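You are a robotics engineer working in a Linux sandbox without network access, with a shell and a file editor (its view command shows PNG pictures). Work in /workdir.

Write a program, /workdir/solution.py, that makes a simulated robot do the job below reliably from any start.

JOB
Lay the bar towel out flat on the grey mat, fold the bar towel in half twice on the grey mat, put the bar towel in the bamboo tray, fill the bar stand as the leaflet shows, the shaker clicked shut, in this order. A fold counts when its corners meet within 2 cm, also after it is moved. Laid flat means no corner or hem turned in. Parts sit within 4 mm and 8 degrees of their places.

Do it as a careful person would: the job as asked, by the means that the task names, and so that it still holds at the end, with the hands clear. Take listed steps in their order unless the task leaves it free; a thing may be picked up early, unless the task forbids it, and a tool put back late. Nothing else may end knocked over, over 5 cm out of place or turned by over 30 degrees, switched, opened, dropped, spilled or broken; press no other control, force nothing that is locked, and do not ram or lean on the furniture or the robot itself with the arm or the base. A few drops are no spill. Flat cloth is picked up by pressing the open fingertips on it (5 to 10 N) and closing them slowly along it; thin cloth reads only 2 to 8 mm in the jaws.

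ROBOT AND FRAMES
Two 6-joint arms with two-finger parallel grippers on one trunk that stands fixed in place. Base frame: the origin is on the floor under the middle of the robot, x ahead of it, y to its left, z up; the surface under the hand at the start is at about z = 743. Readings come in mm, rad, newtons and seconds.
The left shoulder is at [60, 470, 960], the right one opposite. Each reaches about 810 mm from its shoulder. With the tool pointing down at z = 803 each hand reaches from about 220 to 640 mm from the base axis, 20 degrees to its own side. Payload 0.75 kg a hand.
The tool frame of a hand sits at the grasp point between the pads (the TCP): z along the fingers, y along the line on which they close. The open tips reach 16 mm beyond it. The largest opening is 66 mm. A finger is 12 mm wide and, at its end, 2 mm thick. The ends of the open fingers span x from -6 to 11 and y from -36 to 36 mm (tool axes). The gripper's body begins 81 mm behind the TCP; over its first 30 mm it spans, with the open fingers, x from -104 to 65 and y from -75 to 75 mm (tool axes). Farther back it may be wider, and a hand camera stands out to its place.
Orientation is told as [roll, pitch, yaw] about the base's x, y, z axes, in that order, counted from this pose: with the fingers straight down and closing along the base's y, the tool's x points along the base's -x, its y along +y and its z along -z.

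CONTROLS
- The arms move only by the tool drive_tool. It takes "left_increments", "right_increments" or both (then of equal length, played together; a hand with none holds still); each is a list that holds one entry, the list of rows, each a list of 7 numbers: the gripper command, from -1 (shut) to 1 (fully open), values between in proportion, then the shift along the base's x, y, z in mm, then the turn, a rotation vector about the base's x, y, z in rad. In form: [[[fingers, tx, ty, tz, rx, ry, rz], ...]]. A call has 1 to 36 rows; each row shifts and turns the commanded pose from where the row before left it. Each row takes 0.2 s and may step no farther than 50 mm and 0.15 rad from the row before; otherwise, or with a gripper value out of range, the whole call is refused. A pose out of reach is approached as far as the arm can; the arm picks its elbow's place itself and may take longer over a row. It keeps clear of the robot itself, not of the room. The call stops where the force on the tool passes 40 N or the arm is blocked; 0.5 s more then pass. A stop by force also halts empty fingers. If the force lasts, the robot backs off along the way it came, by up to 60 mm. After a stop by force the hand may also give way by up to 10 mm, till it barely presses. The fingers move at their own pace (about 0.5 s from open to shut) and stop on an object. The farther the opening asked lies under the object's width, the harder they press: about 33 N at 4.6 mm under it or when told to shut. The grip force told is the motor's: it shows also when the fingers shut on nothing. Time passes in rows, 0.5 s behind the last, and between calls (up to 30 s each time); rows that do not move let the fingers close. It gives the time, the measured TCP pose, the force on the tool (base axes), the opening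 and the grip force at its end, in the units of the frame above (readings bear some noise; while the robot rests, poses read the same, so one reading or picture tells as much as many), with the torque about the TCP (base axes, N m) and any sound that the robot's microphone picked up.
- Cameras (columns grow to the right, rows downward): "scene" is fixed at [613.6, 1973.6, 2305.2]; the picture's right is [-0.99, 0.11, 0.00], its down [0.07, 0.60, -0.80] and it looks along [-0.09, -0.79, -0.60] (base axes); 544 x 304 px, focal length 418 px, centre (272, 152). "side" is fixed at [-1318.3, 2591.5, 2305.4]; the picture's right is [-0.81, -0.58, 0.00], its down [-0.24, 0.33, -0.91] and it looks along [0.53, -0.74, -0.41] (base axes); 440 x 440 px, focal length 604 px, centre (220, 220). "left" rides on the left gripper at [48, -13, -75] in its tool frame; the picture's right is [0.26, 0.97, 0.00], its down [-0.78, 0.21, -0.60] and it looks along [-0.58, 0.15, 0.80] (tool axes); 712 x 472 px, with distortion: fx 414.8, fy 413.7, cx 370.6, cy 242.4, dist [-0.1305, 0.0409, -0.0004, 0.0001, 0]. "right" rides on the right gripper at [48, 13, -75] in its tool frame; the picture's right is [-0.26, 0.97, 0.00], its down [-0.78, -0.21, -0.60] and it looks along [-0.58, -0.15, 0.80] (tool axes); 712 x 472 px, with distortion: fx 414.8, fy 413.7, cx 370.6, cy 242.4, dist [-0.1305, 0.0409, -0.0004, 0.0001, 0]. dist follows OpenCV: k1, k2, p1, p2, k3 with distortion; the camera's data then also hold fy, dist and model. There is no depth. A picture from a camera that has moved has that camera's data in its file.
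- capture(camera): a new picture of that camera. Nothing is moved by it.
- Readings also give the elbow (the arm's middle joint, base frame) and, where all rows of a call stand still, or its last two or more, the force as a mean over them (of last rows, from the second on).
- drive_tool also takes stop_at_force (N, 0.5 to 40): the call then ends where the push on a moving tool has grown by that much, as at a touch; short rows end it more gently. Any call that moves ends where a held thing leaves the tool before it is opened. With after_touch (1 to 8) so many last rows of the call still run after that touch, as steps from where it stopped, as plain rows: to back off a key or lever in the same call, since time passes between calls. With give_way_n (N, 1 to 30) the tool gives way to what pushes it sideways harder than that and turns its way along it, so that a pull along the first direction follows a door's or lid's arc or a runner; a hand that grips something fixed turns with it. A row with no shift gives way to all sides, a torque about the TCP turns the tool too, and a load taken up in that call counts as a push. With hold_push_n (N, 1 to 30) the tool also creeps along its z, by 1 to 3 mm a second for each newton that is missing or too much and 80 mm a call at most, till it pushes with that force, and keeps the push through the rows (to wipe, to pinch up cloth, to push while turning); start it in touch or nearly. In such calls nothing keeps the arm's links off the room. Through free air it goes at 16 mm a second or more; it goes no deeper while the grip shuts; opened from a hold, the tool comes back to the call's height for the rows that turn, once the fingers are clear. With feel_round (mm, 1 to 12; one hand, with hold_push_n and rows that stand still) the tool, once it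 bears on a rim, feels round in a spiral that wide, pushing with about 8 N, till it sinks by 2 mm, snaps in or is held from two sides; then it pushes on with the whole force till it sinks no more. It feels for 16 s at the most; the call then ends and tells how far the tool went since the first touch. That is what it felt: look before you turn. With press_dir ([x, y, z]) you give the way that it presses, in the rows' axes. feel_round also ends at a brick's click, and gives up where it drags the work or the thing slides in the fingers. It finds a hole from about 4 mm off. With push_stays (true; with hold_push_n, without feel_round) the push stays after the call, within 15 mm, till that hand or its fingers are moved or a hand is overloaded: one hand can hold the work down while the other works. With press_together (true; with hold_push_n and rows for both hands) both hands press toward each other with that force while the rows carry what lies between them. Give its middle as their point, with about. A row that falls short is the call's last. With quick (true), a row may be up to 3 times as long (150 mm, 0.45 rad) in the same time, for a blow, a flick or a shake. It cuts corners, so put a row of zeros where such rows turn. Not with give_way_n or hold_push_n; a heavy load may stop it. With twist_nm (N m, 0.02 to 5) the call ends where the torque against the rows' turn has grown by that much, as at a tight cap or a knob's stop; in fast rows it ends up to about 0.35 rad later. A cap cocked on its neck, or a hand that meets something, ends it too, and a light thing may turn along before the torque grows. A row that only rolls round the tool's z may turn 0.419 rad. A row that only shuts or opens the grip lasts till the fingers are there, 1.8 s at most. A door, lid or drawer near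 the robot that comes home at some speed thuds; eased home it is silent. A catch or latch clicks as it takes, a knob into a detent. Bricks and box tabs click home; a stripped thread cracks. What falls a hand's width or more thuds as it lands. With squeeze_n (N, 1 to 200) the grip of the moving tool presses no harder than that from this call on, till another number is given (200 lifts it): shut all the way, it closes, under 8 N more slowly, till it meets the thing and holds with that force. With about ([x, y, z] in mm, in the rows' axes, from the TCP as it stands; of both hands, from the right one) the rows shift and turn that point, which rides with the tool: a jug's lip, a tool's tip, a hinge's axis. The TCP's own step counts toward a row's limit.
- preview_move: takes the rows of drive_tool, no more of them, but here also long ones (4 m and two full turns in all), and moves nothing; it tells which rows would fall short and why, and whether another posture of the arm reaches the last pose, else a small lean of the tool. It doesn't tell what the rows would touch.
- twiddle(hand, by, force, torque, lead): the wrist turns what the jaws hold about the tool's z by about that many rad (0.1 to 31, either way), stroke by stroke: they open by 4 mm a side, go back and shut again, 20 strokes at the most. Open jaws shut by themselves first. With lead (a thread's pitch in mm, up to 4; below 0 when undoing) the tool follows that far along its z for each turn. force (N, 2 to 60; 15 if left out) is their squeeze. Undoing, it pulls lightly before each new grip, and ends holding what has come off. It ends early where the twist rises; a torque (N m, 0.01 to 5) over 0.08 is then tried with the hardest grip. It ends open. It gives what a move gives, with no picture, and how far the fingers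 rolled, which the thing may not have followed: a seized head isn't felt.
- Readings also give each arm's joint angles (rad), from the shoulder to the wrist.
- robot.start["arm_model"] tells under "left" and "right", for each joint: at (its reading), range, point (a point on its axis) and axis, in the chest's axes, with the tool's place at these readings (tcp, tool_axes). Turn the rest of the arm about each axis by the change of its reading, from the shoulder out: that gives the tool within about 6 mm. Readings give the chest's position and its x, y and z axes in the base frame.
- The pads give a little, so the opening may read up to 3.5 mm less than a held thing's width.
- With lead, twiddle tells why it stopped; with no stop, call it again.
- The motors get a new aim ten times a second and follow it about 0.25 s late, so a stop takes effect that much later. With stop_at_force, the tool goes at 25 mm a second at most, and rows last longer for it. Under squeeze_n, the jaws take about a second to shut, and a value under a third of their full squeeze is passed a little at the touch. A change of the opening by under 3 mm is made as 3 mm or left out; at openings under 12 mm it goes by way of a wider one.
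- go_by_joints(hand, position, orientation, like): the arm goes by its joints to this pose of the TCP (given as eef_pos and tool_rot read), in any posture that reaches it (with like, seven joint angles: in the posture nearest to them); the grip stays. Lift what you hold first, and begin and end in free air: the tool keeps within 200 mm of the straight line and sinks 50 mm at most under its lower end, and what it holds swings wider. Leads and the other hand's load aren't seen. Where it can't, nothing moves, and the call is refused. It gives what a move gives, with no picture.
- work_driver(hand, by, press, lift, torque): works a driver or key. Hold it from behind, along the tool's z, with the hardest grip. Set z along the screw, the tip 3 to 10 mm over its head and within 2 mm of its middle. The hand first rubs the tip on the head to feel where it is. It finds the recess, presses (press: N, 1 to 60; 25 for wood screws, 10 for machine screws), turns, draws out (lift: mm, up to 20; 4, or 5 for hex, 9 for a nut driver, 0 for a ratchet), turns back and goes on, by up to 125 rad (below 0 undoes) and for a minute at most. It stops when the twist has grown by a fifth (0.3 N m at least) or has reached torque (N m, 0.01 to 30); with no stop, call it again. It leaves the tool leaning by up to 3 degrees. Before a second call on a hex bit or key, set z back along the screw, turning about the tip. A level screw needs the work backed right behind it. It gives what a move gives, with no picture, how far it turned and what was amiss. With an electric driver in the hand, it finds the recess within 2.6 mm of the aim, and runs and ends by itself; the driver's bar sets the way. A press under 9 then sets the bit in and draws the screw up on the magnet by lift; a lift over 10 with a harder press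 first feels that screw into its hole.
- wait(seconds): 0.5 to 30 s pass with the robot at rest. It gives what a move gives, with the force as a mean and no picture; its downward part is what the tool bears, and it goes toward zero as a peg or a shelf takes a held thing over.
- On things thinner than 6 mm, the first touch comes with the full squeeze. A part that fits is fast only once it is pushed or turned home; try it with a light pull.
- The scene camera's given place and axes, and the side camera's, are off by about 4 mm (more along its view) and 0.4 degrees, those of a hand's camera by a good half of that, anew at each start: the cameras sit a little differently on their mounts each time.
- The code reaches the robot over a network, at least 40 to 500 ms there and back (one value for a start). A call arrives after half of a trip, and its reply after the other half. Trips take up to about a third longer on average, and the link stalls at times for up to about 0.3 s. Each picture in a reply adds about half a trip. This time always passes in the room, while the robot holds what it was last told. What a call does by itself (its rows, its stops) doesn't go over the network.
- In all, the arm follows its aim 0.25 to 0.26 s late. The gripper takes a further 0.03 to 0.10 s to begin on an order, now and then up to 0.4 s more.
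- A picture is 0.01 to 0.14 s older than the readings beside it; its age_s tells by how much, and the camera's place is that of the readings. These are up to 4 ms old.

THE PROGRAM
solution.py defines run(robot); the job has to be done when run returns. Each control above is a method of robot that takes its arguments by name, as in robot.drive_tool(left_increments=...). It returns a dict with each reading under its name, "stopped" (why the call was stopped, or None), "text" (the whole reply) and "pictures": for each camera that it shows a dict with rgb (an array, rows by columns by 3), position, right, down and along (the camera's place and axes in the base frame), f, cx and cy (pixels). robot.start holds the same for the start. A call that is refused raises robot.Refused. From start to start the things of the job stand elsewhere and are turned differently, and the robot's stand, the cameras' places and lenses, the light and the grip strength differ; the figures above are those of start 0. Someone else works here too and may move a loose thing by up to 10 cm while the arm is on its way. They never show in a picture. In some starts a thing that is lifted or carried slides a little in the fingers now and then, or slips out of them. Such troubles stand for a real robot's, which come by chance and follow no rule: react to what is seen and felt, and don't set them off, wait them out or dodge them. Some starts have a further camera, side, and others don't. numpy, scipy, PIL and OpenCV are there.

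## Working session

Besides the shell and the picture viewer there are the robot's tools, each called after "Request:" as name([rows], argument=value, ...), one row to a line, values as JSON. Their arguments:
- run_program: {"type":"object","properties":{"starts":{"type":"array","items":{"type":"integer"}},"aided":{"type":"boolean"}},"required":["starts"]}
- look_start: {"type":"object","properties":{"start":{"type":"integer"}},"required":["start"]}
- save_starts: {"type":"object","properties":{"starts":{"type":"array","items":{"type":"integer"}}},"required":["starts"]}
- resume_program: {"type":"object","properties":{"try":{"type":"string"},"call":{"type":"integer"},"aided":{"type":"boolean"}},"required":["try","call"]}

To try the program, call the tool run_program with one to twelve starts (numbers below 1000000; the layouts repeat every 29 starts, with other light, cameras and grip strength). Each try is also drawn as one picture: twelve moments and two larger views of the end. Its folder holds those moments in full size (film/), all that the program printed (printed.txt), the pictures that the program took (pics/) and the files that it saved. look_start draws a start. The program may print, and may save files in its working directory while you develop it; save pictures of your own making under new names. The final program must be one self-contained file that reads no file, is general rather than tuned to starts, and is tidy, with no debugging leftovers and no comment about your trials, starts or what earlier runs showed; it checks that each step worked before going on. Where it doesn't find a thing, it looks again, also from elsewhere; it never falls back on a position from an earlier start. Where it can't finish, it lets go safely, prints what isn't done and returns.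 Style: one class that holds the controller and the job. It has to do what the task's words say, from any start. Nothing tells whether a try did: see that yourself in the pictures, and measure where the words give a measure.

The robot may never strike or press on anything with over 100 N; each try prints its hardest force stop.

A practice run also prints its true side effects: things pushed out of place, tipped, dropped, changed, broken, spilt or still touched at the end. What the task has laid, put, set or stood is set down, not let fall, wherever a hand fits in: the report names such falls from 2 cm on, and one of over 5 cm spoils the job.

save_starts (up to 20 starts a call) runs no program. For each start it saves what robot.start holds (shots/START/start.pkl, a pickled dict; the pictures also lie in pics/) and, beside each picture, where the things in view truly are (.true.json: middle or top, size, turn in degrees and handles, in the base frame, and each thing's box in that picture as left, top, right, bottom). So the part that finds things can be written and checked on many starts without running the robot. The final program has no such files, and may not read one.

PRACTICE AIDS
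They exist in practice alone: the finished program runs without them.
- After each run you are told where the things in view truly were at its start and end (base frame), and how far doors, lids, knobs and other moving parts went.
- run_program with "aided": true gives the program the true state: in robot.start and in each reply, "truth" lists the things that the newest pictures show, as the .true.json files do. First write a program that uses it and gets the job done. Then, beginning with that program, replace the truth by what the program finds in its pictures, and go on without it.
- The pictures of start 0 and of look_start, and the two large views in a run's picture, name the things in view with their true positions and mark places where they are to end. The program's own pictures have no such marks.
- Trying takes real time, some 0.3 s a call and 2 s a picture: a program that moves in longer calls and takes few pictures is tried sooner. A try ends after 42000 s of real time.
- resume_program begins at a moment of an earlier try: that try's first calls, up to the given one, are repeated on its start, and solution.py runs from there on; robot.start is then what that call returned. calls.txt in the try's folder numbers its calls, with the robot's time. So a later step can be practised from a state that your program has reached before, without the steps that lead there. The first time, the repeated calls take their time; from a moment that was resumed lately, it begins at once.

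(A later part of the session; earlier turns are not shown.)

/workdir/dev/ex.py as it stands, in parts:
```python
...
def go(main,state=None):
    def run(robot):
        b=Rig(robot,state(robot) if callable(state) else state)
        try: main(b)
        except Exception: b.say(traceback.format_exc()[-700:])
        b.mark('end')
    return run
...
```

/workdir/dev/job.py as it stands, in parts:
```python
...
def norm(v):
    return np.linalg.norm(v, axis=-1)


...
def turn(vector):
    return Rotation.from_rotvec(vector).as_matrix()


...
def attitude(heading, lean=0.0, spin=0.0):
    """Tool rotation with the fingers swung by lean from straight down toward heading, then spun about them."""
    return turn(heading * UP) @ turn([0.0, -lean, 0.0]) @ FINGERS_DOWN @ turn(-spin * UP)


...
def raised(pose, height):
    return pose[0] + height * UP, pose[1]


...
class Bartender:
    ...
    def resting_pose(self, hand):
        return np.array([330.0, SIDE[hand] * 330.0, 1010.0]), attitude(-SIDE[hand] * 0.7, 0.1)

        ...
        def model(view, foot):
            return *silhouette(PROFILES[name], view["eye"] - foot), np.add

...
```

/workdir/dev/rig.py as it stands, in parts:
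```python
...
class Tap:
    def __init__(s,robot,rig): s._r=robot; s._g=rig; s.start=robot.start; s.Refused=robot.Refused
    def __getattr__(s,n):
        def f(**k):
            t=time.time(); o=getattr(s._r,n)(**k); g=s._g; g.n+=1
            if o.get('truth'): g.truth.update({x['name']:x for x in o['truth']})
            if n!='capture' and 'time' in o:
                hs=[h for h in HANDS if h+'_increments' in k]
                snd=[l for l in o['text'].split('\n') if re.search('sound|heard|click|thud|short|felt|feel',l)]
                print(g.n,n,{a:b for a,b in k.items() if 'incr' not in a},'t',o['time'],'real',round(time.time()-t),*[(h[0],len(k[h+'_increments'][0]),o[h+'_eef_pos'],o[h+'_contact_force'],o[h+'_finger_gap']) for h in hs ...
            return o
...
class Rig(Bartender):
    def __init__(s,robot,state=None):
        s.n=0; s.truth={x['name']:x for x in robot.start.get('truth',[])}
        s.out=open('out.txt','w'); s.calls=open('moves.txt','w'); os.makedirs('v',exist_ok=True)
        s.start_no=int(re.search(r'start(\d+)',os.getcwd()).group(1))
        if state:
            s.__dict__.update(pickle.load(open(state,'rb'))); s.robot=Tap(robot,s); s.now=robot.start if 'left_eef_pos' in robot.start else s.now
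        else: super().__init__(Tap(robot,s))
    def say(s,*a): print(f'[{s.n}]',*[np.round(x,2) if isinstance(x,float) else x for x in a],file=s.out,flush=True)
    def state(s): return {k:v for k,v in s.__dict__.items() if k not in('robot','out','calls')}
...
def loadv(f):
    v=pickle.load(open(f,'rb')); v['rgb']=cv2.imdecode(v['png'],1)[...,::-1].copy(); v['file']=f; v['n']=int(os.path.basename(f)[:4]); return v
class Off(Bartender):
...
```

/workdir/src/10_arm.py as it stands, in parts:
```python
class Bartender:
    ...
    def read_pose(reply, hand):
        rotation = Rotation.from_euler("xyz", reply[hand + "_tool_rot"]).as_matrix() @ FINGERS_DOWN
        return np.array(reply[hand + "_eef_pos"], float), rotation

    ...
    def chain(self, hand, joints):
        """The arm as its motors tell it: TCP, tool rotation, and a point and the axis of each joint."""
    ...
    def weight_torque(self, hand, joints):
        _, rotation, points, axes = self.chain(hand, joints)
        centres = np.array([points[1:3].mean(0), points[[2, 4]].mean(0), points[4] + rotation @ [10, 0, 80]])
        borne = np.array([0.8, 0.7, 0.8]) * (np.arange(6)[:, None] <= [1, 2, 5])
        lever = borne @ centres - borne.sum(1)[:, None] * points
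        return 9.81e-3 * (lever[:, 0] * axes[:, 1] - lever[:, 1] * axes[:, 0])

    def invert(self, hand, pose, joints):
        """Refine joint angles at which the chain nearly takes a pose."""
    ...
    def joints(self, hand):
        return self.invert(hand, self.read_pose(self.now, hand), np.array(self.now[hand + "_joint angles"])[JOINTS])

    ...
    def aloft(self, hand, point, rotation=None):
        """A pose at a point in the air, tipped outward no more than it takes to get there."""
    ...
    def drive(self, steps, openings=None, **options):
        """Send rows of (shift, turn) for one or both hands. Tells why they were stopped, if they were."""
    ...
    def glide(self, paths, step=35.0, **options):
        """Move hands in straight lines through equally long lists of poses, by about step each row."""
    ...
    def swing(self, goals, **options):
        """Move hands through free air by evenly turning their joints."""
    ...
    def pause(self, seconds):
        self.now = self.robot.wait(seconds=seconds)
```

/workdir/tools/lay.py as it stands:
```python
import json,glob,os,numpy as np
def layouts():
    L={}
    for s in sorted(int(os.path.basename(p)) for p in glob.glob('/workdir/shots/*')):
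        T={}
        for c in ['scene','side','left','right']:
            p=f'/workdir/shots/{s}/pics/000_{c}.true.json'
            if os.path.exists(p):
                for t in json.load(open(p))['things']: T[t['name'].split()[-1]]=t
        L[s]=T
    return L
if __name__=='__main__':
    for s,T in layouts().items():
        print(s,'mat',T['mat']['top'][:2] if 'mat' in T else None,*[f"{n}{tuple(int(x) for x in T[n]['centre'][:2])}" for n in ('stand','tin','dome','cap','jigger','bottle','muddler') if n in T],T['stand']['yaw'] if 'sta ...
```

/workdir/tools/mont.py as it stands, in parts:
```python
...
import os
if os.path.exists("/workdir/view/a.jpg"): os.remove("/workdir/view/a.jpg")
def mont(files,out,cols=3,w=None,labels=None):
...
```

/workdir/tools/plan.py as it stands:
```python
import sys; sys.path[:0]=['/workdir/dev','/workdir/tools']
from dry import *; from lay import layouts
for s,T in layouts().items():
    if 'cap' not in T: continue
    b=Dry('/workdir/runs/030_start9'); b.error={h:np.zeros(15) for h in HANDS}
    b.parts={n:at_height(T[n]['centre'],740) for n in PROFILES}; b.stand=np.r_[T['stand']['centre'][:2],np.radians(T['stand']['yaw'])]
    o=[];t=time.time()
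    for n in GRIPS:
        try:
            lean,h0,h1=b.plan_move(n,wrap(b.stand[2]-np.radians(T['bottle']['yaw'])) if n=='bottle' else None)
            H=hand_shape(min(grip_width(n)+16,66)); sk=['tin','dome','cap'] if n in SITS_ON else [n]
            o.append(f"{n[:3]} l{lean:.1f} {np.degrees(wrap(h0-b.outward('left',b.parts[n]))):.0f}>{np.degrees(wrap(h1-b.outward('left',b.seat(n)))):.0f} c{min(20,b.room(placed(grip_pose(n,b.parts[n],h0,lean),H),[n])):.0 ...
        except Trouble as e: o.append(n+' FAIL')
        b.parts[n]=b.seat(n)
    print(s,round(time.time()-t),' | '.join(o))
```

```bash
cd /workdir && ls runs/032_start2 | head -30; sed -n 108,112p runs/032_start2/calls.txt | cut -c1-300; head -9 runs/032_start2/cap.txt; sed -n '/^110 /p;/^135 /p' runs/032_start2/moves.txt; python3 - <<'E'
import sys; sys.path[:0]=['/workdir/dev']
from rig import *
for s,ns in ((2,(62,88,114,139,222)),(9,(62,117,144))):
  for n in ns:
    f=sorted(glob.glob(f'runs/032_start{s}/v/*'),key=lambda f:abs(int(os.path.basename(f)[:4])-n))[0]; T=loadv(f)['truth']
    for k in T:
        if any(w in k for w in ('tin','dome','cap')): print(s,n,{a:b for a,b in T[k].items() if a!='box'})
E
cat shots/0/pics/000_scene.true.json | head -c 1500
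```

```text
calls.txt
cap.txt
dome.txt
film
film.png
moves.txt
out.txt
pics
printed.txt
solution.py
state_100_helddome.pkl
state_128_heldcap.pkl
state_153_heldjigger.pkl
state_186_heldbottle.pkl
state_210_heldmuddler.pkl
state_225_end.pkl
state_53_cal.pkl
state_62_seen.pkl
state_76_heldtin.pkl
v
108 182.6 s drive_tool
109 192.2 s drive_tool
110 195.4 s drive_tool
111 197.8 s drive_tool
112 199.6 s drive_tool
time: 237.3
left_eef_pos: [617.2, 429.8, 892.7]
left_tool_rot: [0.017, -0.066, -0.043]
left_contact_force: [2.8, 2.3, 25.2]
left_mean force: [4.14, -0.24, 18.15]
left_wrist_torque: [0.1, 0.29, 0.03]
left_finger_gap: 32.0
left_grasp_force: 25.6
left_joint angles: [0.079, 0.756, 0.0, 0.969, -0.021, 1.353, 0.04]
110 drive_tool {'hold_push_n': 28, 'press_dir': [0, 0, -1]} t 195.4 real 4 ('l', 12, [614.6, 430.8, 892.9], [-0.3, 1.1, 29.3], 25.5)  
135 drive_tool {'hold_push_n': 28, 'press_dir': [0, 0, -1]} t 237.3 real 4 ('l', 12, [617.2, 429.8, 892.7], [2.8, 2.3, 25.2], 32.0)  ['heard: snap']
2 62 {'name': 'gold shaker tin', 'centre': [473.0, 456.0, 790.0], 'size': [58.0, 58.0, 100.0], 'yaw': 80.0, 'tilt': 0, 'foot_top_z': [740.0, 840.0]}
2 62 {'name': 'gold strainer dome', 'centre': [332.0, 303.0, 764.0], 'size': [58.0, 58.0, 49.0], 'yaw': 111.0, 'tilt': 0, 'foot_top_z': [740.0, 789.0]}
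2 62 {'name': 'gold shaker cap', 'centre': [343.0, 389.0, 751.0], 'size': [34.0, 34.0, 23.0], 'yaw': 114.0, 'tilt': 0, 'foot_top_z': [740.0, 763.0]}
2 88 {'name': 'gold shaker tin', 'centre': [603.0, 430.0, 798.0], 'size': [58.0, 58.0, 100.0], 'yaw': 80.0, 'tilt': 0, 'foot_top_z': [748.0, 848.0]}
2 88 {'name': 'gold strainer dome', 'centre': [332.0, 303.0, 764.0], 'size': [58.0, 58.0, 49.0], 'yaw': 111.0, 'tilt': 0, 'foot_top_z': [740.0, 789.0]}
2 88 {'name': 'gold shaker cap', 'centre': [343.0, 389.0, 751.0], 'size': [34.0, 34.0, 23.0], 'yaw': 114.0, 'tilt': 0, 'foot_top_z': [740.0, 763.0]}
2 114 {'name': 'gold shaker tin', 'centre': [602.0, 430.0, 798.0], 'size': [58.0, 58.0, 100.0], 'yaw': 80.0, 'tilt': 0, 'foot_top_z': [748.0, 848.0]}
2 114 {'name': 'gold strainer dome', 'centre': [602.0, 430.0, 865.0], 'size': [58.0, 58.0, 49.0], 'yaw': 144.0, 'tilt': 0, 'foot_top_z': [840.0, 889.0]}
2 114 {'name': 'gold shaker cap', 'centre': [343.0, 389.0, 751.0], 'size': [34.0, 34.0, 23.0], 'yaw': 114.0, 'tilt': 0, 'foot_top_z': [740.0, 763.0]}
2 139 {'name': 'gold shaker tin', 'centre': [602.0, 431.0, 798.0], 'size': [58.0, 58.0, 100.0], 'yaw': 80.0, 'tilt': 0, 'foot_top_z': [748.0, 848.0]}
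2 139 {'name': 'gold strainer dome', 'centre': [602.0, 431.0, 865.0], 'size': [58.0, 58.0, 49.0], 'yaw': 144.0, 'tilt': 0, 'foot_top_z': [840.0, 889.0]}
2 139 {'name': 'gold shaker cap', 'centre': [602.0, 431.0, 887.0], 'size': [34.0, 34.0, 23.0], 'yaw': 134.0, 'tilt': 0, 'foot_top_z': [875.0, 898.0]}
2 222 {'name': 'gold shaker tin', 'centre': [602.0, 431.0, 798.0], 'size': [58.0, 58.0, 100.0], 'yaw': 80.0, 'tilt': 0, 'foot_top_z': [748.0, 848.0]}
2 222 {'name': 'gold strainer dome', 'centre': [602.0, 431.0, 865.0], 'size': [58.0, 58.0, 49.0], 'yaw': 144.0, 'tilt': 0, 'foot_top_z': [840.0, 889.0]}
2 222 {'name': 'gold shaker cap', 'centre': [602.0, 431.0, 887.0], 'size': [34.0, 34.0, 23.0], 'yaw': 135.0, 'tilt': 0, 'foot_top_z': [875.0, 898.0]}
9 62 {'name': 'gold shaker tin', 'centre': [477.0, 483.0, 790.0], 'size': [58.0, 58.0, 100.0], 'yaw': 171.0, 'tilt': 0, 'foot_top_z': [740.0, 840.0]}
9 62 {'name': 'gold strainer dome', 'centre': [427.0, 388.0, 764.0], 'size': [58.0, 58.0, 49.0], 'yaw': 90.0, 'tilt': 0, 'foot_top_z': [740.0, 789.0]}
9 62 {'name': 'gold shaker cap', 'centre': [484.0, 257.0, 751.0], 'size': [34.0, 34.0, 23.0], 'yaw': 93.0, 'tilt': 0, 'foot_top_z': [740.0, 763.0]}
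9 117 {'name': 'gold shaker tin', 'centre': [600.0, 397.0, 798.0], 'size': [58.0, 58.0, 100.0], 'yaw': 159.0, 'tilt': 0, 'foot_top_z': [748.0, 848.0]}
9 117 {'name': 'gold strainer dome', 'centre': [600.0, 397.0, 865.0], 'size': [58.0, 58.0, 49.0], 'yaw': 90.0, 'tilt': 0, 'foot_top_z': [840.0, 889.0]}
9 117 {'name': 'gold shaker cap', 'centre': [484.0, 257.0, 751.0], 'size': [34.0, 34.0, 23.0], 'yaw': 93.0, 'tilt': 0, 'foot_top_z': [740.0, 763.0]}
9 144 {'name': 'gold shaker tin', 'centre': [599.0, 398.0, 798.0], 'size': [58.0, 58.0, 100.0], 'yaw': 159.0, 'tilt': 0, 'foot_top_z': [748.0, 848.0]}
9 144 {'name': 'gold strainer dome', 'centre': [599.0, 398.0, 865.0], 'size': [58.0, 58.0, 49.0], 'yaw': 90.0, 'tilt': 0, 'foot_top_z': [840.0, 889.0]}
9 144 {'name': 'gold shaker cap', 'centre': [599.0, 398.0, 887.0], 'size': [34.0, 34.0, 23.0], 'yaw': 125.0, 'tilt': 0, 'foot_top_z': [875.0, 898.0]}
{"time_s": 0.0, "things": [{"name": "bar towel", "centre": [674.0, -397.0, 763.0], "corners": [[745.0, -347.0, 758.0], [578.0, -377.0, 754.0], [612.0, -490.0, 741.0], [776.0, -385.0, 743.0]], "top_z": 810.0, "own_corners": [[721.0, -451.0, 752.0], [776.0, -385.0, 743.0], [745.0, -347.0, 758.0], [612.0, -490.0, 741.0]], "lies_open": 0.19, "box": [209, 113, 239, 127]}, {"name": "grey mat", "top": [456.0, -30.0, 743.0], "size": [440.0, 340.0], "yaw": -90.0}, {"name": "towel tray", "top": [392.0, -413.0, 746.0], "size": [253.0, 203.0], "yaw": -86.0}, {"name": "bamboo bar stand", "centre": [597.0, 416.0, 755.0], "size": [220.0, 80.0, 30.0], "yaw": 65.0, "tilt": 0, "foot_top_z": [740.0, 770.0], "box": [227, 190, 257, 226]}, {"name": "gold shaker tin", "centre": [389.0, 514.0, 790.0], "size": [58.0, 58.0, 100.0], "yaw": -4.0, "tilt": 0, "foot_top_z": [740.0, 840.0], "box": [279, 201, 291, 223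]}, {"name": "gold jigger", "centre": [357.0, 265.0, 777.0], "size": [36.0, 34.0, 74.0], "yaw": -46.0, "tilt": 0, "foot_top_z": [740.0, 814.0], "box": [281, 174, 288, 189]}, {"name": "small bitters bottle", "centre": [382.0, 429.0, 785.0], "size": [31.0, 31.0, 90.0], "yaw": 95.0, "tilt": 0, "foot_top_z": [740.0, 830.0], "box": [280, 194, 287, 203]}, {"name": "wooden muddler", "centre": [327.0, 443.0, 802.0], "size": [26.0, 26.0, 125.0], "yaw": -121.0, "tilt": 0, "foot_top_z": [740.0, 865.0], "box": [292, 190, 297, 210]}, {"name": "gold strainer dome", "centre": [447.0, 260.0, 764.0], "size": [58
```

View /workdir/runs/032_start2/film.png

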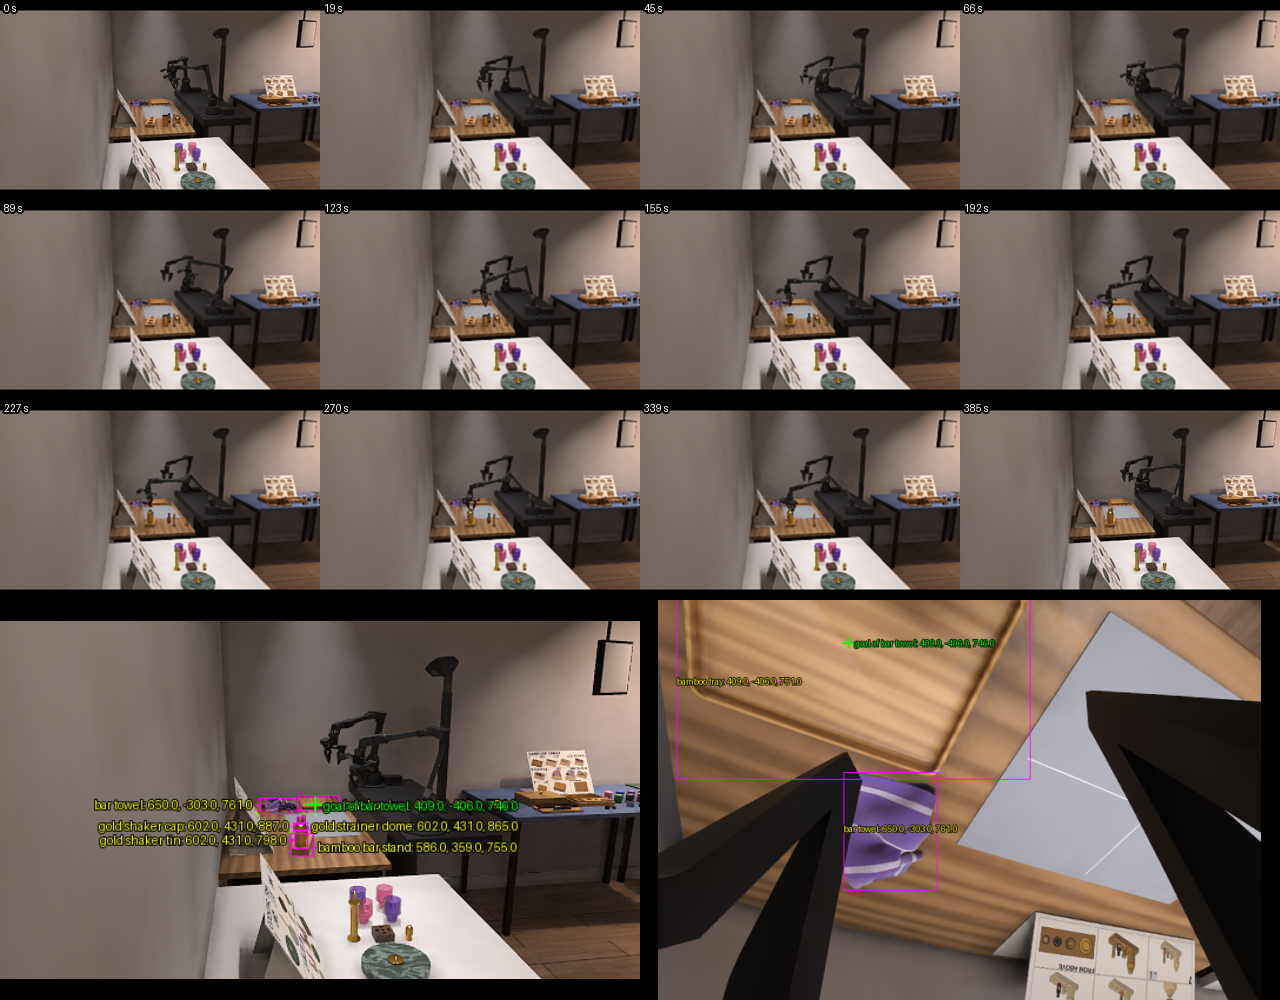

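```bash
cd /workdir && grep -h heard runs/032_start*/moves.txt | cut -c1-300; tail -c 300 runs/032_start2/cap.txt; echo
python3 - <<'E'
import re
s=open('/workdir/dev/rig.py').read()
s=s.replace("            if o.get('truth'):","            if n!='capture': pickle.dump((g.n,n,k,{a:b for a,b in o.items() if a not in('truth','pictures','text')}),open('calls.pkl','ab'))\n            if o.get('truth'):")
s=s.replace("        else: super().__init__(Tap(robot,s))","        else: super().__init__(Tap(robot,s))\n        pickle.dump((s.n,'start',{},{a:b for a,b in s.now.items() if a not in('truth','pictures','text')}),open('calls.pkl','wb'))")
s+='''def calls(d):
    f=open(d+'/calls.pkl','rb'); o=[]
    while True:
        try: o.append(pickle.load(f))
        except EOFError: return o
'''
open('/workdir/dev/rig.py','w').write(s)
E
cat > solution.py <<'E'
import sys; sys.path.insert(0,'/workdir/dev')
from ex import *
L='left'
def main(b):
    rng=np.random.default_rng(b.start_no)
    b.swing({'right':b.resting_pose('right')})
    for p,h,l in (((600,400,930),0,0),((330,380,930),0.6,0),((620,300,930),1.2,0.3),((450,300,930),-1.0,0.1)):
        pose=b.aloft(L,np.array(p)+[0,0,50],attitude(h,l)); b.swing({L:pose})
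        for z in (25,10,5,5,5): b.glide({L:[raised(pose,z-50)]},15)
        for d in (2,2,2,2,2,2,2,2,2,2,4,4,-2,-2,-2,-2,-2,-2,-2,-2,-2,-2,-4,-4): b.drive({L:np.array([[0,0,d*1.5,0,0,0]])})
        b.pause(3); b.pause(10)
        for ax in (0,1,3,4):
            for d in (1,1,1,1,1,-1,-1,-1,-1,-1): b.drive({L:d*np.eye(6)[[ax]]*(3 if ax<3 else 0.012)})
run=go(main)
E
```

```text
109 drive_tool {'hold_push_n': 8, 'press_dir': [0, 0, -1], 'feel_round': 5} t 192.2 real 12 ('l', 4, [607.3, 429.2, 892.1], [-1.2, 0.4, 4.8], 25.5) stopped in row 4 (left hand): it sank and bears again, or is held from two sides; the commanded pose is now the measured one ['heard: snap']
135 drive_tool {'hold_push_n': 28, 'press_dir': [0, 0, -1]} t 237.3 real 4 ('l', 12, [617.2, 429.8, 892.7], [2.8, 2.3, 25.2], 32.0)  ['heard: snap']
113 drive_tool {'hold_push_n': 28, 'press_dir': [0, 0, -1]} t 185.5 real 4 ('l', 12, [609.2, 397.1, 892.1], [1.0, 0.7, 29.6], 25.3)  ['heard: snap']
140 drive_tool {'hold_push_n': 28, 'press_dir': [0, 0, -1]} t 231.2 real 5 ('l', 12, [615.4, 396.1, 893.3], [4.7, -1.1, 28.5], 32.0)  ['heard: snap']
ft_elbow', 'right_eef_pos', 'right_tool_rot', 'right_contact_force', 'right_mean force', 'right_wrist_torque', 'right_finger_gap', 'right_grasp_force', 'right_joint angles', 'right_elbow', "left joints allow a turn about the tool's z of", 'chest position', 'chest axes', 'heard', 'truth', 'pictures']
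```

Request:
run_program(starts=[2,9,5], aided=true)

```text
start 2: the program ran to its end; ended at 359 s after 289 calls; force stops 0; side effects: none; picture: runs/033_start2/film.png
truly, at the start (base frame, mm): bar towel middle [650.0, -303.0, 761.0], its own corners [[672.0, -366.0, 741.0], [760.0, -320.0, 753.0], [725.0, -247.0, 741.0], [558.0, -358.0, 741.0]], 18% lying open; grey mat top [456.0, 20.0, 743.0], turned -90.0 degrees; towel tray top [409.0, -406.0, 746.0], turned -90.0 degrees; bamboo bar stand middle [585.0, 359.0, 755.0], turned -103.0 degrees; gold shaker tin middle [473.0, 456.0, 790.0], turned 80.0 degrees; gold jigger middle [283.0, 460.0, 777.0], turned -109.0 degrees; small bitters bottle middle [424.0, 367.0, 785.0], turned -136.0 degrees; wooden muddler middle [399.0, 477.0, 802.0], turned -111.0 degrees; gold strainer dome middle [332.0, 303.0, 764.0], turned 111.0 degrees; gold shaker cap middle [343.0, 389.0, 751.0], turned 114.0 degrees; bamboo tray middle [409.0, -406.0, 751.0], turned -90.0 degrees
truly, at the end (base frame, mm): bar towel middle [650.0, -303.0, 761.0], its own corners [[672.0, -366.0, 741.0], [760.0, -320.0, 753.0], [725.0, -247.0, 741.0], [558.0, -358.0, 741.0]], 18% lying open; grey mat top [456.0, 20.0, 743.0], turned -90.0 degrees; towel tray top [409.0, -406.0, 746.0], turned -90.0 degrees; bamboo bar stand middle [585.0, 359.0, 755.0], turned -103.0 degrees; gold shaker tin middle [473.0, 456.0, 790.0], turned 80.0 degrees; gold jigger middle [283.0, 460.0, 777.0], turned -109.0 degrees; small bitters bottle middle [424.0, 367.0, 785.0], turned -136.0 degrees; wooden muddler middle [399.0, 477.0, 802.0], turned -111.0 degrees; gold strainer dome middle [332.0, 303.0, 764.0], turned 111.0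 degrees; gold shaker cap middle [343.0, 389.0, 751.0], turned 114.0 degrees; bamboo tray middle [409.0, -406.0, 751.0], turned -90.0 degrees; leaflet middle [823.0, 221.0, 873.0], turned -87.0 degrees

start 9: the program ran to its end; ended at 356 s after 289 calls; force stops 0; side effects: none; picture: runs/033_start9/film.png
truly, at the start (base frame, mm): bar towel middle [655.0, -443.0, 762.0], its own corners [[687.0, -516.0, 741.0], [755.0, -463.0, 749.0], [722.0, -380.0, 741.0], [576.0, -517.0, 741.0]], 20% lying open; grey mat top [456.0, -30.0, 743.0], turned -90.0 degrees; towel tray top [390.0, -433.0, 746.0], turned -93.0 degrees; bamboo bar stand middle [623.0, 327.0, 755.0], turned -71.0 degrees; gold shaker tin middle [477.0, 483.0, 790.0], turned 171.0 degrees; gold jigger middle [407.0, 300.0, 777.0], turned -139.0 degrees; small bitters bottle middle [298.0, 330.0, 785.0], turned -141.0 degrees; wooden muddler middle [306.0, 410.0, 802.0], turned -61.0 degrees; gold strainer dome middle [427.0, 388.0, 764.0], turned 90.0 degrees; gold shaker cap middle [484.0, 257.0, 751.0], turned 93.0 degrees; bamboo tray middle [390.0, -433.0, 751.0], turned -93.0 degrees
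truly, at the end (base frame, mm): bar towel middle [655.0, -443.0, 762.0], its own corners [[687.0, -516.0, 741.0], [755.0, -463.0, 749.0], [722.0, -380.0, 741.0], [576.0, -517.0, 741.0]], 20% lying open; grey mat top [456.0, -30.0, 743.0], turned -90.0 degrees; towel tray top [390.0, -433.0, 746.0], turned -93.0 degrees; bamboo bar stand middle [623.0, 327.0, 755.0], turned -71.0 degrees; gold shaker tin middle [477.0, 483.0, 790.0], turned 171.0 degrees; gold jigger middle [407.0, 300.0, 777.0], turned -139.0 degrees; small bitters bottle middle [298.0, 330.0, 785.0], turned -141.0 degrees; wooden muddler middle [306.0, 410.0, 802.0], turned -61.0 degrees; gold strainer dome middle [427.0, 388.0, 764.0], turned 90.0 degrees; gold shaker cap middle [484.0, 257.0, 751.0], turned 93.0 degrees; bamboo tray middle [390.0, -433.0, 751.0], turned -93.0 degrees; leaflet middle [830.0, 338.0, 873.0], turned -90.0 degrees

start 5: the program ran to its end; ended at 313 s after 289 calls; force stops 0; side effects: none; picture: runs/033_start5/film.png
truly, at the start (base frame, mm): bar towel middle [648.0, -414.0, 763.0], its own corners [[668.0, -487.0, 741.0], [753.0, -436.0, 752.0], [682.0, -336.0, 747.0], [584.0, -461.0, 741.0]], 17% lying open; grey mat top [456.0, -30.0, 743.0], turned -90.0 degrees; towel tray top [393.0, -449.0, 746.0], turned -91.0 degrees; bamboo bar stand middle [605.0, 335.0, 755.0], turned 99.0 degrees; gold shaker tin middle [467.0, 451.0, 790.0], turned -12.0 degrees; gold jigger middle [337.0, 256.0, 777.0], turned -60.0 degrees; small bitters bottle middle [395.0, 447.0, 785.0], turned 121.0 degrees; wooden muddler middle [410.0, 381.0, 802.0], turned -84.0 degrees; gold strainer dome middle [499.0, 337.0, 764.0], turned -81.0 degrees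; gold shaker cap middle [308.0, 390.0, 751.0], turned 180.0 degrees; bamboo tray middle [393.0, -449.0, 751.0], turned -91.0 degrees
truly, at the end (base frame, mm): bar towel middle [648.0, -414.0, 763.0], its own corners [[668.0, -487.0, 741.0], [753.0, -436.0, 752.0], [682.0, -336.0, 747.0], [584.0, -461.0, 741.0]], 17% lying open; grey mat top [456.0, -30.0, 743.0], turned -90.0 degrees; towel tray top [393.0, -449.0, 746.0], turned -91.0 degrees; bamboo bar stand middle [605.0, 335.0, 755.0], turned 99.0 degrees; gold shaker tin middle [467.0, 451.0, 790.0], turned -12.0 degrees; gold jigger middle [337.0, 256.0, 777.0], turned -60.0 degrees; small bitters bottle middle [395.0, 447.0, 785.0], turned 121.0 degrees; wooden muddler middle [410.0, 381.0, 802.0], turned -84.0 degrees; gold strainer dome middle [499.0, 337.0, 764.0], turned -81.0 degrees; gold shaker cap middle [308.0, 390.0, 751.0], turned 180.0 degrees; bamboo tray middle [393.0, -449.0, 751.0], turned -91.0 degrees; leaflet middle [822.0, 258.0, 873.0], turned -87.0 degrees
```

```bash
cd /workdir && cat > tools/lag.py <<'E'
import sys; sys.path[:0]=['/workdir/dev','/workdir/tools']
from rig import *
def lags(d,h='left'):
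    b=Off(d); C=calls(d); p,R=b.read_pose(C[0][3],h); out=[]
    for n,name,k,o in C:
        for r in k.get(h+'_increments',[[]])[0]: p=p+r[1:4]; R=turn(r[4:])@R
        b.now=o; q=b.joints(h); c=q
        if o['stopped'] or 'hold_push_n' in k: break
        for _ in range(4): c=b.invert(h,(p,R),c)
        out.append((n,q,c,b.weight_torque(h,q),o))
    return b,out
def plot(series,file='/workdir/view/a.jpg',H=150,W=1300):
    im=np.full((H*len(series),W,3),255,np.uint8)
    for j,(name,ys) in enumerate(series):
        m=max(np.abs(ys[0]).max(),1e-9)*1.1; y0=H*j+H//2; cv2.line(im,(0,y0),(W,y0),(180,180,180))
        for y,c in zip(ys,((0,0,0),(0,0,255),(255,0,0))):
            P=np.c_[np.linspace(10,W-10,len(y)),y0-np.clip(y/m,-1,1)*H/2].astype(np.int32); cv2.polylines(im,[P],False,c,1,cv2.LINE_AA)
            for q in P: cv2.circle(im,tuple(map(int,q)),2,c,-1)
        cv2.putText(im,f'{name} max {m:.1f}',(5,H*j+14),0,0.5,(0,128,0))
    cv2.imwrite(file,im)
if __name__=='__main__':
    b,o=lags('runs/'+sys.argv[1]); o=o[int(sys.argv[2]):int(sys.argv[3])]
    q=np.array([x[1] for x in o]); c=np.array([x[2] for x in o])
    plot([(str(j),[(c-q)[:,j]*1e3,np.diff(q[:,j],prepend=q[0,j])*1e3]) for j in range(6)])
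E
python3 tools/lag.py 033_start2 0 150
```

```text
(no output)
```

View /workdir/view/a.jpg

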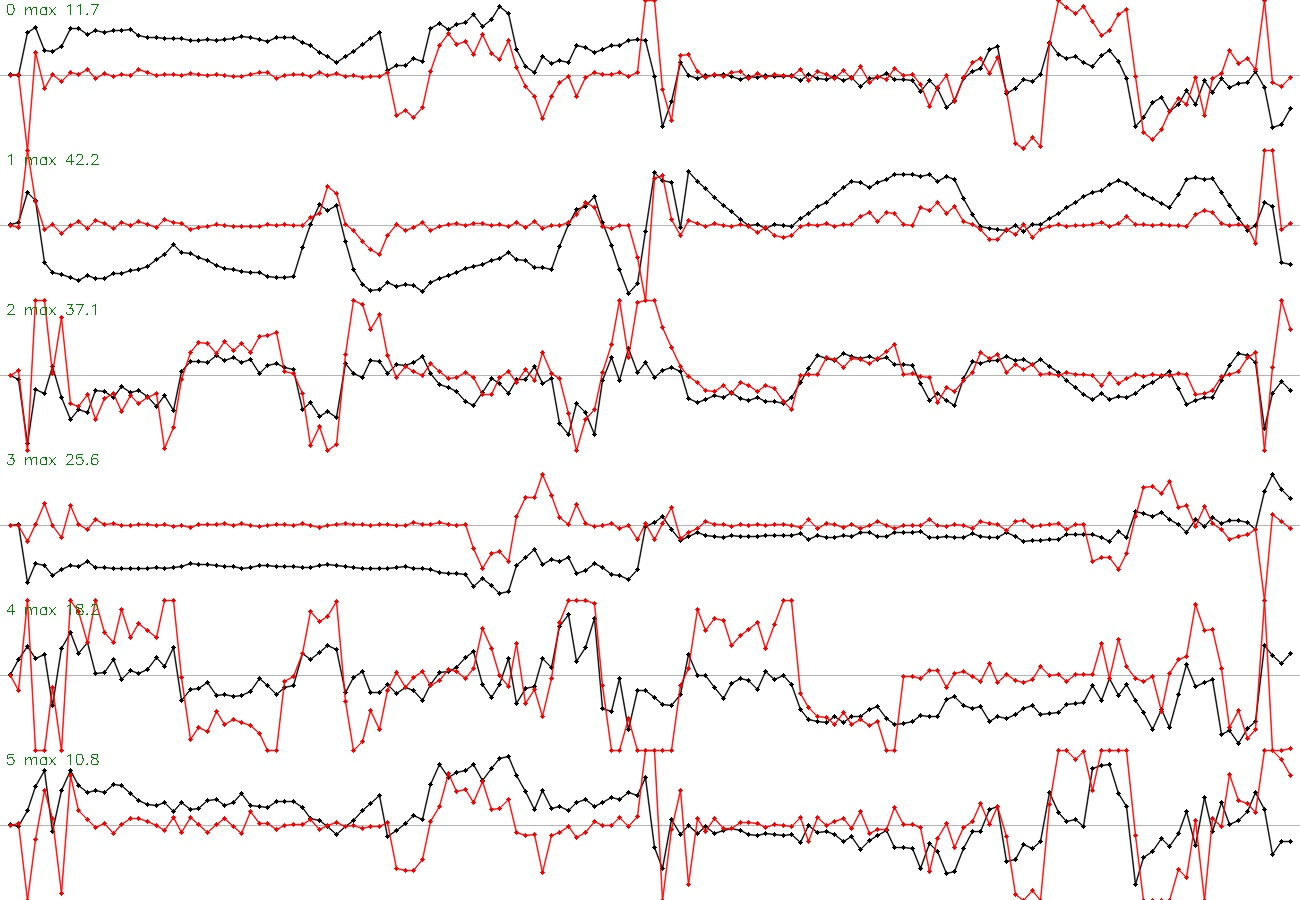

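```bash
cd /workdir && python3 - <<'E'
import sys; sys.path[:0]=['/workdir/dev','/workdir/tools']
from lag import *
b,o=lags('runs/033_start2')
q0=o[8][1]
for n,q,c,t,r in o[8:46]:
    print(n,(np.array(r['left_joint angles'])[JOINTS]-q0)[[1,2,4]]*1e3,(q-q0)[[1,2,4]]*1e3,(c-q0)[[1,2,4]]*1e3,r['left_eef_pos'],r['left_tool_rot'],r['left_elbow'][2],r['left_contact_force'])
E
```

```text
8 [-1.8  3.3 -2.6] [0. 0. 0.] [-31.2 -17.1   5.3] [598.9, 399.7, 937.7] [-0.002, 0.009, 0.004] 1143.3 [-3.1, 0.6, -3.5]
9 [ -1.8 -10.7   8.4] [-2.1 -9.6  7.8] [-30.6 -28.2  15.8] [599.3, 399.5, 941.7] [-0.001, 0.005, 0.004] 1143.0 [-2.2, 0.1, -3.2]
10 [  0.2 -29.7  24.4] [  0.6 -31.8  26.1] [-29.8 -39.7  26.4] [600.0, 399.3, 946.9] [-0.003, 0.004, 0.004] 1143.0 [-2.7, 1.5, -2.6]
11 [  0.2 -40.7  34.4] [  1.5 -43.2  36.5] [-28.8 -51.4  37.2] [600.1, 399.2, 949.8] [-0.003, 0.004, 0.004] 1143.0 [-2.7, 0.5, -3.8]
12 [  0.2 -52.7  44.4] [ -0.2 -52.3  44.3] [-27.6 -63.6  48.2] [600.3, 399.2, 953.5] [-0.004, 0.001, 0.003] 1143.0 [-2.4, -0.2, -3.2]
13 [  2.2 -69.7  60.4] [  1.  -70.5  60.3] [-26.2 -76.2  59.3] [600.5, 399.2, 958.3] [-0.004, 0.0, 0.003] 1141.8 [-3.5, 0.6, -3.9]
14 [  2.2 -82.7  69.4] [  0.8 -80.5  69.5] [-24.6 -89.2  70.7] [600.5, 399.3, 961.4] [-0.004, -0.001, 0.004] 1142.1 [-3.5, 0.8, -3.0]
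15 [  2.2 -94.7  81.4] [  2.5 -94.7  82. ] [ -22.7 -102.6   82.3] [600.5, 398.8, 964.7] [-0.004, -0.001, 0.004] 1142.1 [-3.9, 1.0, -3.8]
16 [   2.2 -104.7   92.4] [   3.  -105.9   92.8] [ -20.6 -116.5   94.1] [600.3, 398.6, 967.8] [-0.004, -0.001, 0.004] 1142.1 [-4.4, 1.1, -3.9]
17 [   3.2 -118.7  104.4] [   1.3 -115.3  101.8] [ -18.1 -131.   106.1] [600.1, 398.7, 971.5] [-0.004, -0.003, 0.004] 1142.1 [-5.0, 1.2, -2.5]
18 [   5.2 -151.7  130.4] [   4.3 -151.5  129. ] [ -12.4 -161.7  131. ] [600.7, 398.5, 980.7] [-0.005, -0.009, 0.003] 1142.1 [-6.2, 0.8, -3.9]
19 [   5.2 -178.7  151.4] [   5.6 -177.5  150.6] [  -5.2 -195.1  157.2] [600.5, 398.6, 987.7] [-0.005, -0.012, 0.004] 1141.1 [-6.2, -0.3, -3.6]
20 [   5.2 -178.7  147.4] [   6.5 -179.8  150.1] [  -9. -178.  144.] [601.0, 398.6, 987.9] [-0.005, -0.014, 0.003] 1141.1 [-0.8, 0.0, -0.3]
21 [   5.2 -169.7  135.4] [   3.9 -168.5  134.5] [ -12.4 -161.7  131. ] [602.3, 398.5, 986.0] [-0.005, -0.021, 0.004] 1142.0 [7.3, -1.2, 2.8]
22 [   3.2 -155.7  123.4] [   2.8 -152.7  121.7] [ -15.4 -146.   118.4] [602.3, 398.4, 981.9] [-0.005, -0.019, 0.004] 1142.0 [7.1, -1.0, 3.0]
23 [   3.2 -139.7  111.4] [   1.9 -137.   107.9] [ -18.1 -131.   106.1] [602.5, 398.4, 977.7] [-0.005, -0.018, 0.003] 1142.0 [8.1, -0.3, 2.1]
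24 [   2.2 -127.7  100.4] [   2.1 -126.4   99. ] [ -20.6 -116.5   94.1] [602.5, 398.3, 974.4] [-0.005, -0.016, 0.003] 1142.0 [8.0, -1.5, 2.6]
25 [   2.2 -109.7   86.4] [   1.7 -109.8   86.9] [ -22.7 -102.6   82.3] [602.1, 398.3, 969.7] [-0.005, -0.012, 0.004] 1142.0 [9.1, -0.9, 2.8]
26 [  2.2 -99.7  78.4] [  0.6 -97.9  76. ] [-24.6 -89.2  70.7] [602.2, 398.4, 966.7] [-0.005, -0.012, 0.004] 1142.0 [6.6, -0.2, 1.0]
27 [  0.2 -83.7  65.4] [ -0.1 -82.5  64.4] [-26.2 -76.2  59.3] [601.8, 398.5, 962.5] [-0.005, -0.009, 0.003] 1142.0 [10.0, -1.3, 2.7]
28 [  0.2 -75.7  55.4] [ -1.1 -71.3  52.2] [-27.6 -63.6  48.2] [602.2, 398.5, 959.7] [-0.005, -0.011, 0.005] 1143.1 [9.1, -1.9, 1.6]
29 [  0.2 -55.7  39.4] [ -1.8 -52.4  38.1] [-28.8 -51.4  37.2] [601.5, 398.5, 954.4] [-0.004, -0.007, 0.005] 1143.1 [10.1, -0.7, 1.3]
30 [ -1.8 -33.7  20.4] [ -1.4 -33.1  18.4] [-30.6 -28.2  15.8] [601.7, 398.3, 948.4] [-0.004, -0.007, 0.005] 1143.1 [9.9, -0.8, 2.3]
31 [ -1.8 -12.7   1.4] [ -1.9 -11.9  -0.3] [-31.6  -6.4  -5.1] [601.3, 398.6, 942.3] [-0.004, -0.005, 0.005] 1143.1 [10.2, -1.1, 1.1]
32 [ -1.8 -10.7  -0.6] [ -1.9 -10.3  -2. ] [-31.6  -6.4  -5.1] [601.3, 398.6, 941.8] [-0.004, -0.005, 0.005] 1143.1 [9.9, 0.0, 2.1]
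33 [ -1.8 -10.7  -0.6] [-2.4 -9.3 -2.4] [-31.6  -6.4  -5.1] [601.2, 398.6, 941.8] [-0.004, -0.005, 0.005] 1143.1 [9.7, -2.0, 0.9]
34 [ -1.8 -20.7   4.4] [ -2.4 -18.6   2.8] [-15.2 -35.9   8.1] [602.0, 398.4, 944.6] [-0.005, -0.009, 0.005] 1143.1 [-4.8, 0.4, -2.6]
35 [  0.2 -50.7  17.4] [  1.7 -53.3  18.2] [  1.8 -66.8  21.9] [605.6, 398.1, 952.8] [-0.007, -0.024, 0.006] 1143.1 [-9.4, 1.1, -2.4]
36 [  7.2 -76.7  30.4] [  8.2 -78.8  31.2] [ 19.7 -99.4  36.7] [607.7, 397.8, 956.9] [-0.007, -0.03, 0.005] 1140.9 [-10.3, 0.7, -1.8]
37 [  29.2 -115.7   46.4] [  30.2 -115.9   45.4] [  38.5 -134.1   52.5] [611.5, 397.4, 956.0] [-0.007, -0.031, 0.005] 1135.1 [-10.3, 1.6, -3.5]
38 [  47.2 -150.7   64.4] [  47.7 -150.2   63.2] [  58.6 -171.1   69.5] [613.9, 396.9, 956.6] [-0.007, -0.03, 0.005] 1131.2 [-11.0, 1.6, -2.1]
39 [  47.2 -137.7   55.4] [  47.9 -139.9   56.6] [  38.5 -134.1   52.5] [613.4, 397.0, 953.4] [-0.007, -0.026, 0.005] 1130.9 [6.2, -0.8, 1.4]
40 [ 45.2 -99.7  37.4] [  44.8 -100.4   37.3] [ 19.7 -99.4  36.7] [610.1, 397.4, 943.2] [-0.005, -0.009, 0.005] 1130.9 [8.5, -1.6, 1.3]
41 [ 35.2 -64.7  22.4] [ 35.3 -65.6  21.1] [  1.8 -66.8  21.9] [606.9, 398.0, 938.0] [-0.004, 0.0, 0.005] 1134.0 [11.2, -1.9, 1.4]
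42 [ 21.2 -40.7  10.4] [ 21.3 -43.   12.4] [-15.2 -35.9   8.1] [604.5, 398.4, 938.9] [-0.004, 0.0, 0.005] 1137.9 [10.4, -1.4, 1.3]
43 [  5.2 -13.7  -0.6] [  4.5 -12.8  -0.8] [-31.6  -6.4  -5.1] [601.5, 398.9, 939.1] [-0.004, 0.0, 0.005] 1142.0 [11.3, -1.8, 1.6]
44 [-1.8 -1.7 -5.6] [-1.4 -3.2 -4.6] [-33.7  -2.6  -6.8] [600.4, 398.8, 939.4] [-0.004, 0.0, 0.005] 1143.0 [10.1, -1.3, 1.4]
45 [-1.8 -3.7 -5.6] [-1.  -4.2 -4. ] [-35.8   1.1  -8.5] [600.9, 402.2, 939.5] [-0.004, 0.0, 0.005] 1143.0 [5.9, -1.7, -0.8]
```

```bash
cd /workdir && python3 - <<'E'
import sys; sys.path[:0]=['/workdir/dev','/workdir/tools']
from lag import *
for s in (2,9,5):
    b,o=lags(f'runs/033_start{s}')
    q=np.array([np.array(x[4]['left_joint angles'])[JOINTS] for x in o]); c=np.array([x[2] for x in o]); T=np.array([x[3] for x in o]); dq=np.diff(q,axis=0,prepend=q[:1])
    print(s,'torque',T[[20,90,160,230]][:,1:5].round(1).tolist())
    for j in range(6):
        r=[]
        for lo,hi in ((0.004,0.04),(0.04,9)):
            k=(np.abs(dq[:,j])>lo)&(np.abs(dq[:,j])<hi); sg=np.sign(dq[k,j]); t=T[k,j]
            A=np.c_[np.ones(k.sum()),sg,t,sg*np.abs(t)] if j in(1,2) and lo<0.01 else np.c_[np.ones(k.sum()),sg]
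            x=np.linalg.lstsq(A,(c-q)[k,j]*1e3,rcond=None)[0]; r+=[k.sum(),x,np.std(A@x-(c-q)[k,j]*1e3).round(1)]
        print('  ',j,*r)
E
```

```text
2 torque [[7.9, 3.3, -0.0, -0.1], [3.3, 3.1, -0.1, -0.1], [8.1, 3.5, 0.1, 0.1], [5.5, 3.2, 0.0, -0.0]]
   0 84 [2.8 2.4] 5.9 3 [ 4.7 -2.6] 3.3
   1 63 [25.6  6.4 -4.9  2. ] 6.4 5 [-2.6 17. ] 9.3
   2 187 [ 97.7  -0.1 -30.4   3. ] 8.7 9 [-12.4  18.2] 10.7
   3 69 [-7.2  1.7] 15.5 2 [ -4.5 -16.3] 0.0
   4 194 [-6.4  3.6] 12.3 11 [-1.1  8.7] 13.3
   5 107 [3.9 2.6] 10.7 4 [ 5.9 -0.7] 4.1
9 torque [[7.9, 3.3, -0.0, -0.1], [3.3, 3.1, -0.1, -0.1], [8.1, 3.5, 0.1, 0.1], [5.5, 3.2, 0.0, -0.0]]
   0 71 [3.4 2.7] 6.8 3 [-3.9 -2.1] 2.9
   1 73 [30.6  6.9 -5.   1.9] 7.4 4 [-7.   8.5] 10.3
   2 180 [123.7   4.4 -39.5   1.2] 9.9 11 [2.3 1.6] 11.2
   3 68 [-5.5  3.9] 16.7 2 [ -7.  -15.5] 0.0
   4 188 [-7.   4.7] 13.8 12 [-11.8   2. ] 11.4
   5 103 [6.1 2.8] 10.4 4 [ 2.7 -0.9] 10.0
5 torque [[7.9, 3.3, -0.0, -0.1], [3.2, 3.2, -0.1, -0.0], [8.1, 3.5, 0.1, 0.1], [5.6, 3.2, 0.0, -0.0]]
   0 73 [4.8 3.1] 5.4 3 [ 1.6 -3.5] 1.2
   1 70 [28.8  7.2 -4.8  2. ] 6.3 5 [-2.3 18.3] 12.1
   2 193 [156.6   3.8 -50.3   1.3] 7.7 13 [-7.6  8.6] 13.3
   3 67 [-6.9  2.2] 13.8 2 [ -7.  -13.9] 0.0
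   4 193 [-5.8  4.3] 13.3 11 [-5.5  8.6] 14.8
   5 116 [5.9 1.3] 8.6 4 [ 5.8 -2.6] 3.8
```

```bash
cd /workdir && python3 - <<'E'
import sys; sys.path[:0]=['/workdir/dev','/workdir/tools']
from lag import *
for s in (2,9,5):
    b,o=lags(f'runs/033_start{s}')
    q=np.array([np.array(x[4]['left_joint angles'])[JOINTS] for x in o]); c=np.array([x[2] for x in o]); T=np.array([x[3] for x in o]); dq=np.diff(q,axis=0,prepend=q[:1])
    print(s,'fk miss',max(norm(b.chain('left',q[i])[0]-o[i][4]['left_eef_pos']) for i in range(len(q))))
    for j in range(6):
        r=[]
        for B in range(4):
            k=(np.abs(dq[:,j])>0.0035)&(np.abs(dq[:,j])<0.05)&((np.arange(len(q))-2)//72==B); l=(c-q)[:,j]*1e3
            u,d=l[k&(dq[:,j]>0)],l[k&(dq[:,j]<0)]
            r.append(f'mid {(u.mean()+d.mean())/2:5.1f} half {(u.mean()-d.mean())/2:4.1f} sd {(u.std()+d.std())/2:3.1f}')
        print('  ',j,' | '.join(r))
E
```

```text
2 fk miss 1.3721467863968462
   0 mid   4.7 half  2.8 sd 1.2 | mid  -1.0 half  2.3 sd 2.2 | mid  -5.0 half  3.1 sd 0.9 | mid  10.1 half  2.4 sd 1.2
   1 mid -10.7 half 22.6 sd 2.7 | mid  12.7 half 13.5 sd 1.5 | mid -11.3 half 23.6 sd 2.2 | mid -12.7 half 17.0 sd 1.8
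   2 mid  -5.3 half 10.0 sd 6.2 | mid  -1.8 half  9.2 sd 1.9 | mid -11.6 half 10.1 sd 6.7 | mid  12.0 half  8.5 sd 2.3
   3 mid -16.2 half  3.2 sd 2.3 | mid  -0.4 half  1.6 sd 2.2 | mid  14.2 half  2.9 sd 2.5 | mid -24.5 half  2.5 sd 2.5
   4 mid   0.3 half  3.8 sd 4.6 | mid  -6.5 half  4.2 sd 2.3 | mid   3.9 half  4.4 sd 4.1 | mid -26.6 half  3.2 sd 2.4
   5 mid   4.8 half  2.5 sd 1.6 | mid  -0.6 half  2.9 sd 2.8 | mid  -5.6 half  2.6 sd 2.1 | mid  21.0 half  3.0 sd 1.9
9 fk miss 1.2961812254703768
   0 mid   6.4 half  3.5 sd 1.1 | mid  -0.7 half  3.0 sd 3.0 | mid  -5.0 half  3.1 sd 0.3 | mid  12.5 half  2.6 sd 1.1
   1 mid  -7.4 half 22.5 sd 3.5 | mid  18.9 half 13.2 sd 2.3 | mid  -5.8 half 22.4 sd 2.6 | mid  -8.7 half 17.2 sd 2.3
   2 mid  -6.4 half  7.3 sd 6.8 | mid  -4.2 half  8.5 sd 2.0 | mid -20.3 half  9.0 sd 4.4 | mid  10.8 half  8.6 sd 3.3
   3 mid -16.6 half  2.2 sd 1.5 | mid  -0.1 half  2.7 sd 1.9 | mid  14.5 half  3.3 sd 2.8 | mid -26.7 half  3.1 sd 2.9
   4 mid  -2.7 half  4.5 sd 5.3 | mid  -7.9 half  4.7 sd 2.3 | mid   7.3 half  4.5 sd 3.4 | mid -28.1 half  5.2 sd 2.8
   5 mid   7.3 half  3.4 sd 2.4 | mid   1.1 half  4.0 sd 3.3 | mid  -2.7 half  2.7 sd 2.5 | mid  22.1 half  2.9 sd 2.7
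5 fk miss 1.150475944921362
   0 mid   7.5 half  3.2 sd 1.0 | mid   3.7 half  2.9 sd 2.0 | mid  -3.6 half  2.4 sd 0.9 | mid  11.5 half  3.0 sd 1.2
   1 mid -10.3 half 23.7 sd 2.8 | mid  16.6 half 15.3 sd 1.4 | mid  -5.9 half 24.3 sd 2.3 | mid  -8.5 half 17.4 sd 2.2
   2 mid  -9.2 half  8.6 sd 5.7 | mid  -5.7 half  7.8 sd 2.6 | mid -21.4 half  8.1 sd 5.8 | mid   6.7 half  8.1 sd 1.8
   3 mid -18.1 half  3.2 sd 1.8 | mid  -2.8 half  3.3 sd 2.4 | mid  11.1 half  4.1 sd 3.1 | mid -23.1 half  4.1 sd 2.9
   4 mid  -1.4 half  4.8 sd 3.9 | mid  -7.3 half  4.8 sd 2.1 | mid   8.1 half  4.6 sd 3.9 | mid -26.6 half  4.6 sd 2.1
   5 mid   7.7 half  2.2 sd 1.1 | mid   5.3 half  2.0 sd 3.5 | mid  -2.9 half  2.2 sd 2.4 | mid  20.0 half  1.9 sd 2.1
```

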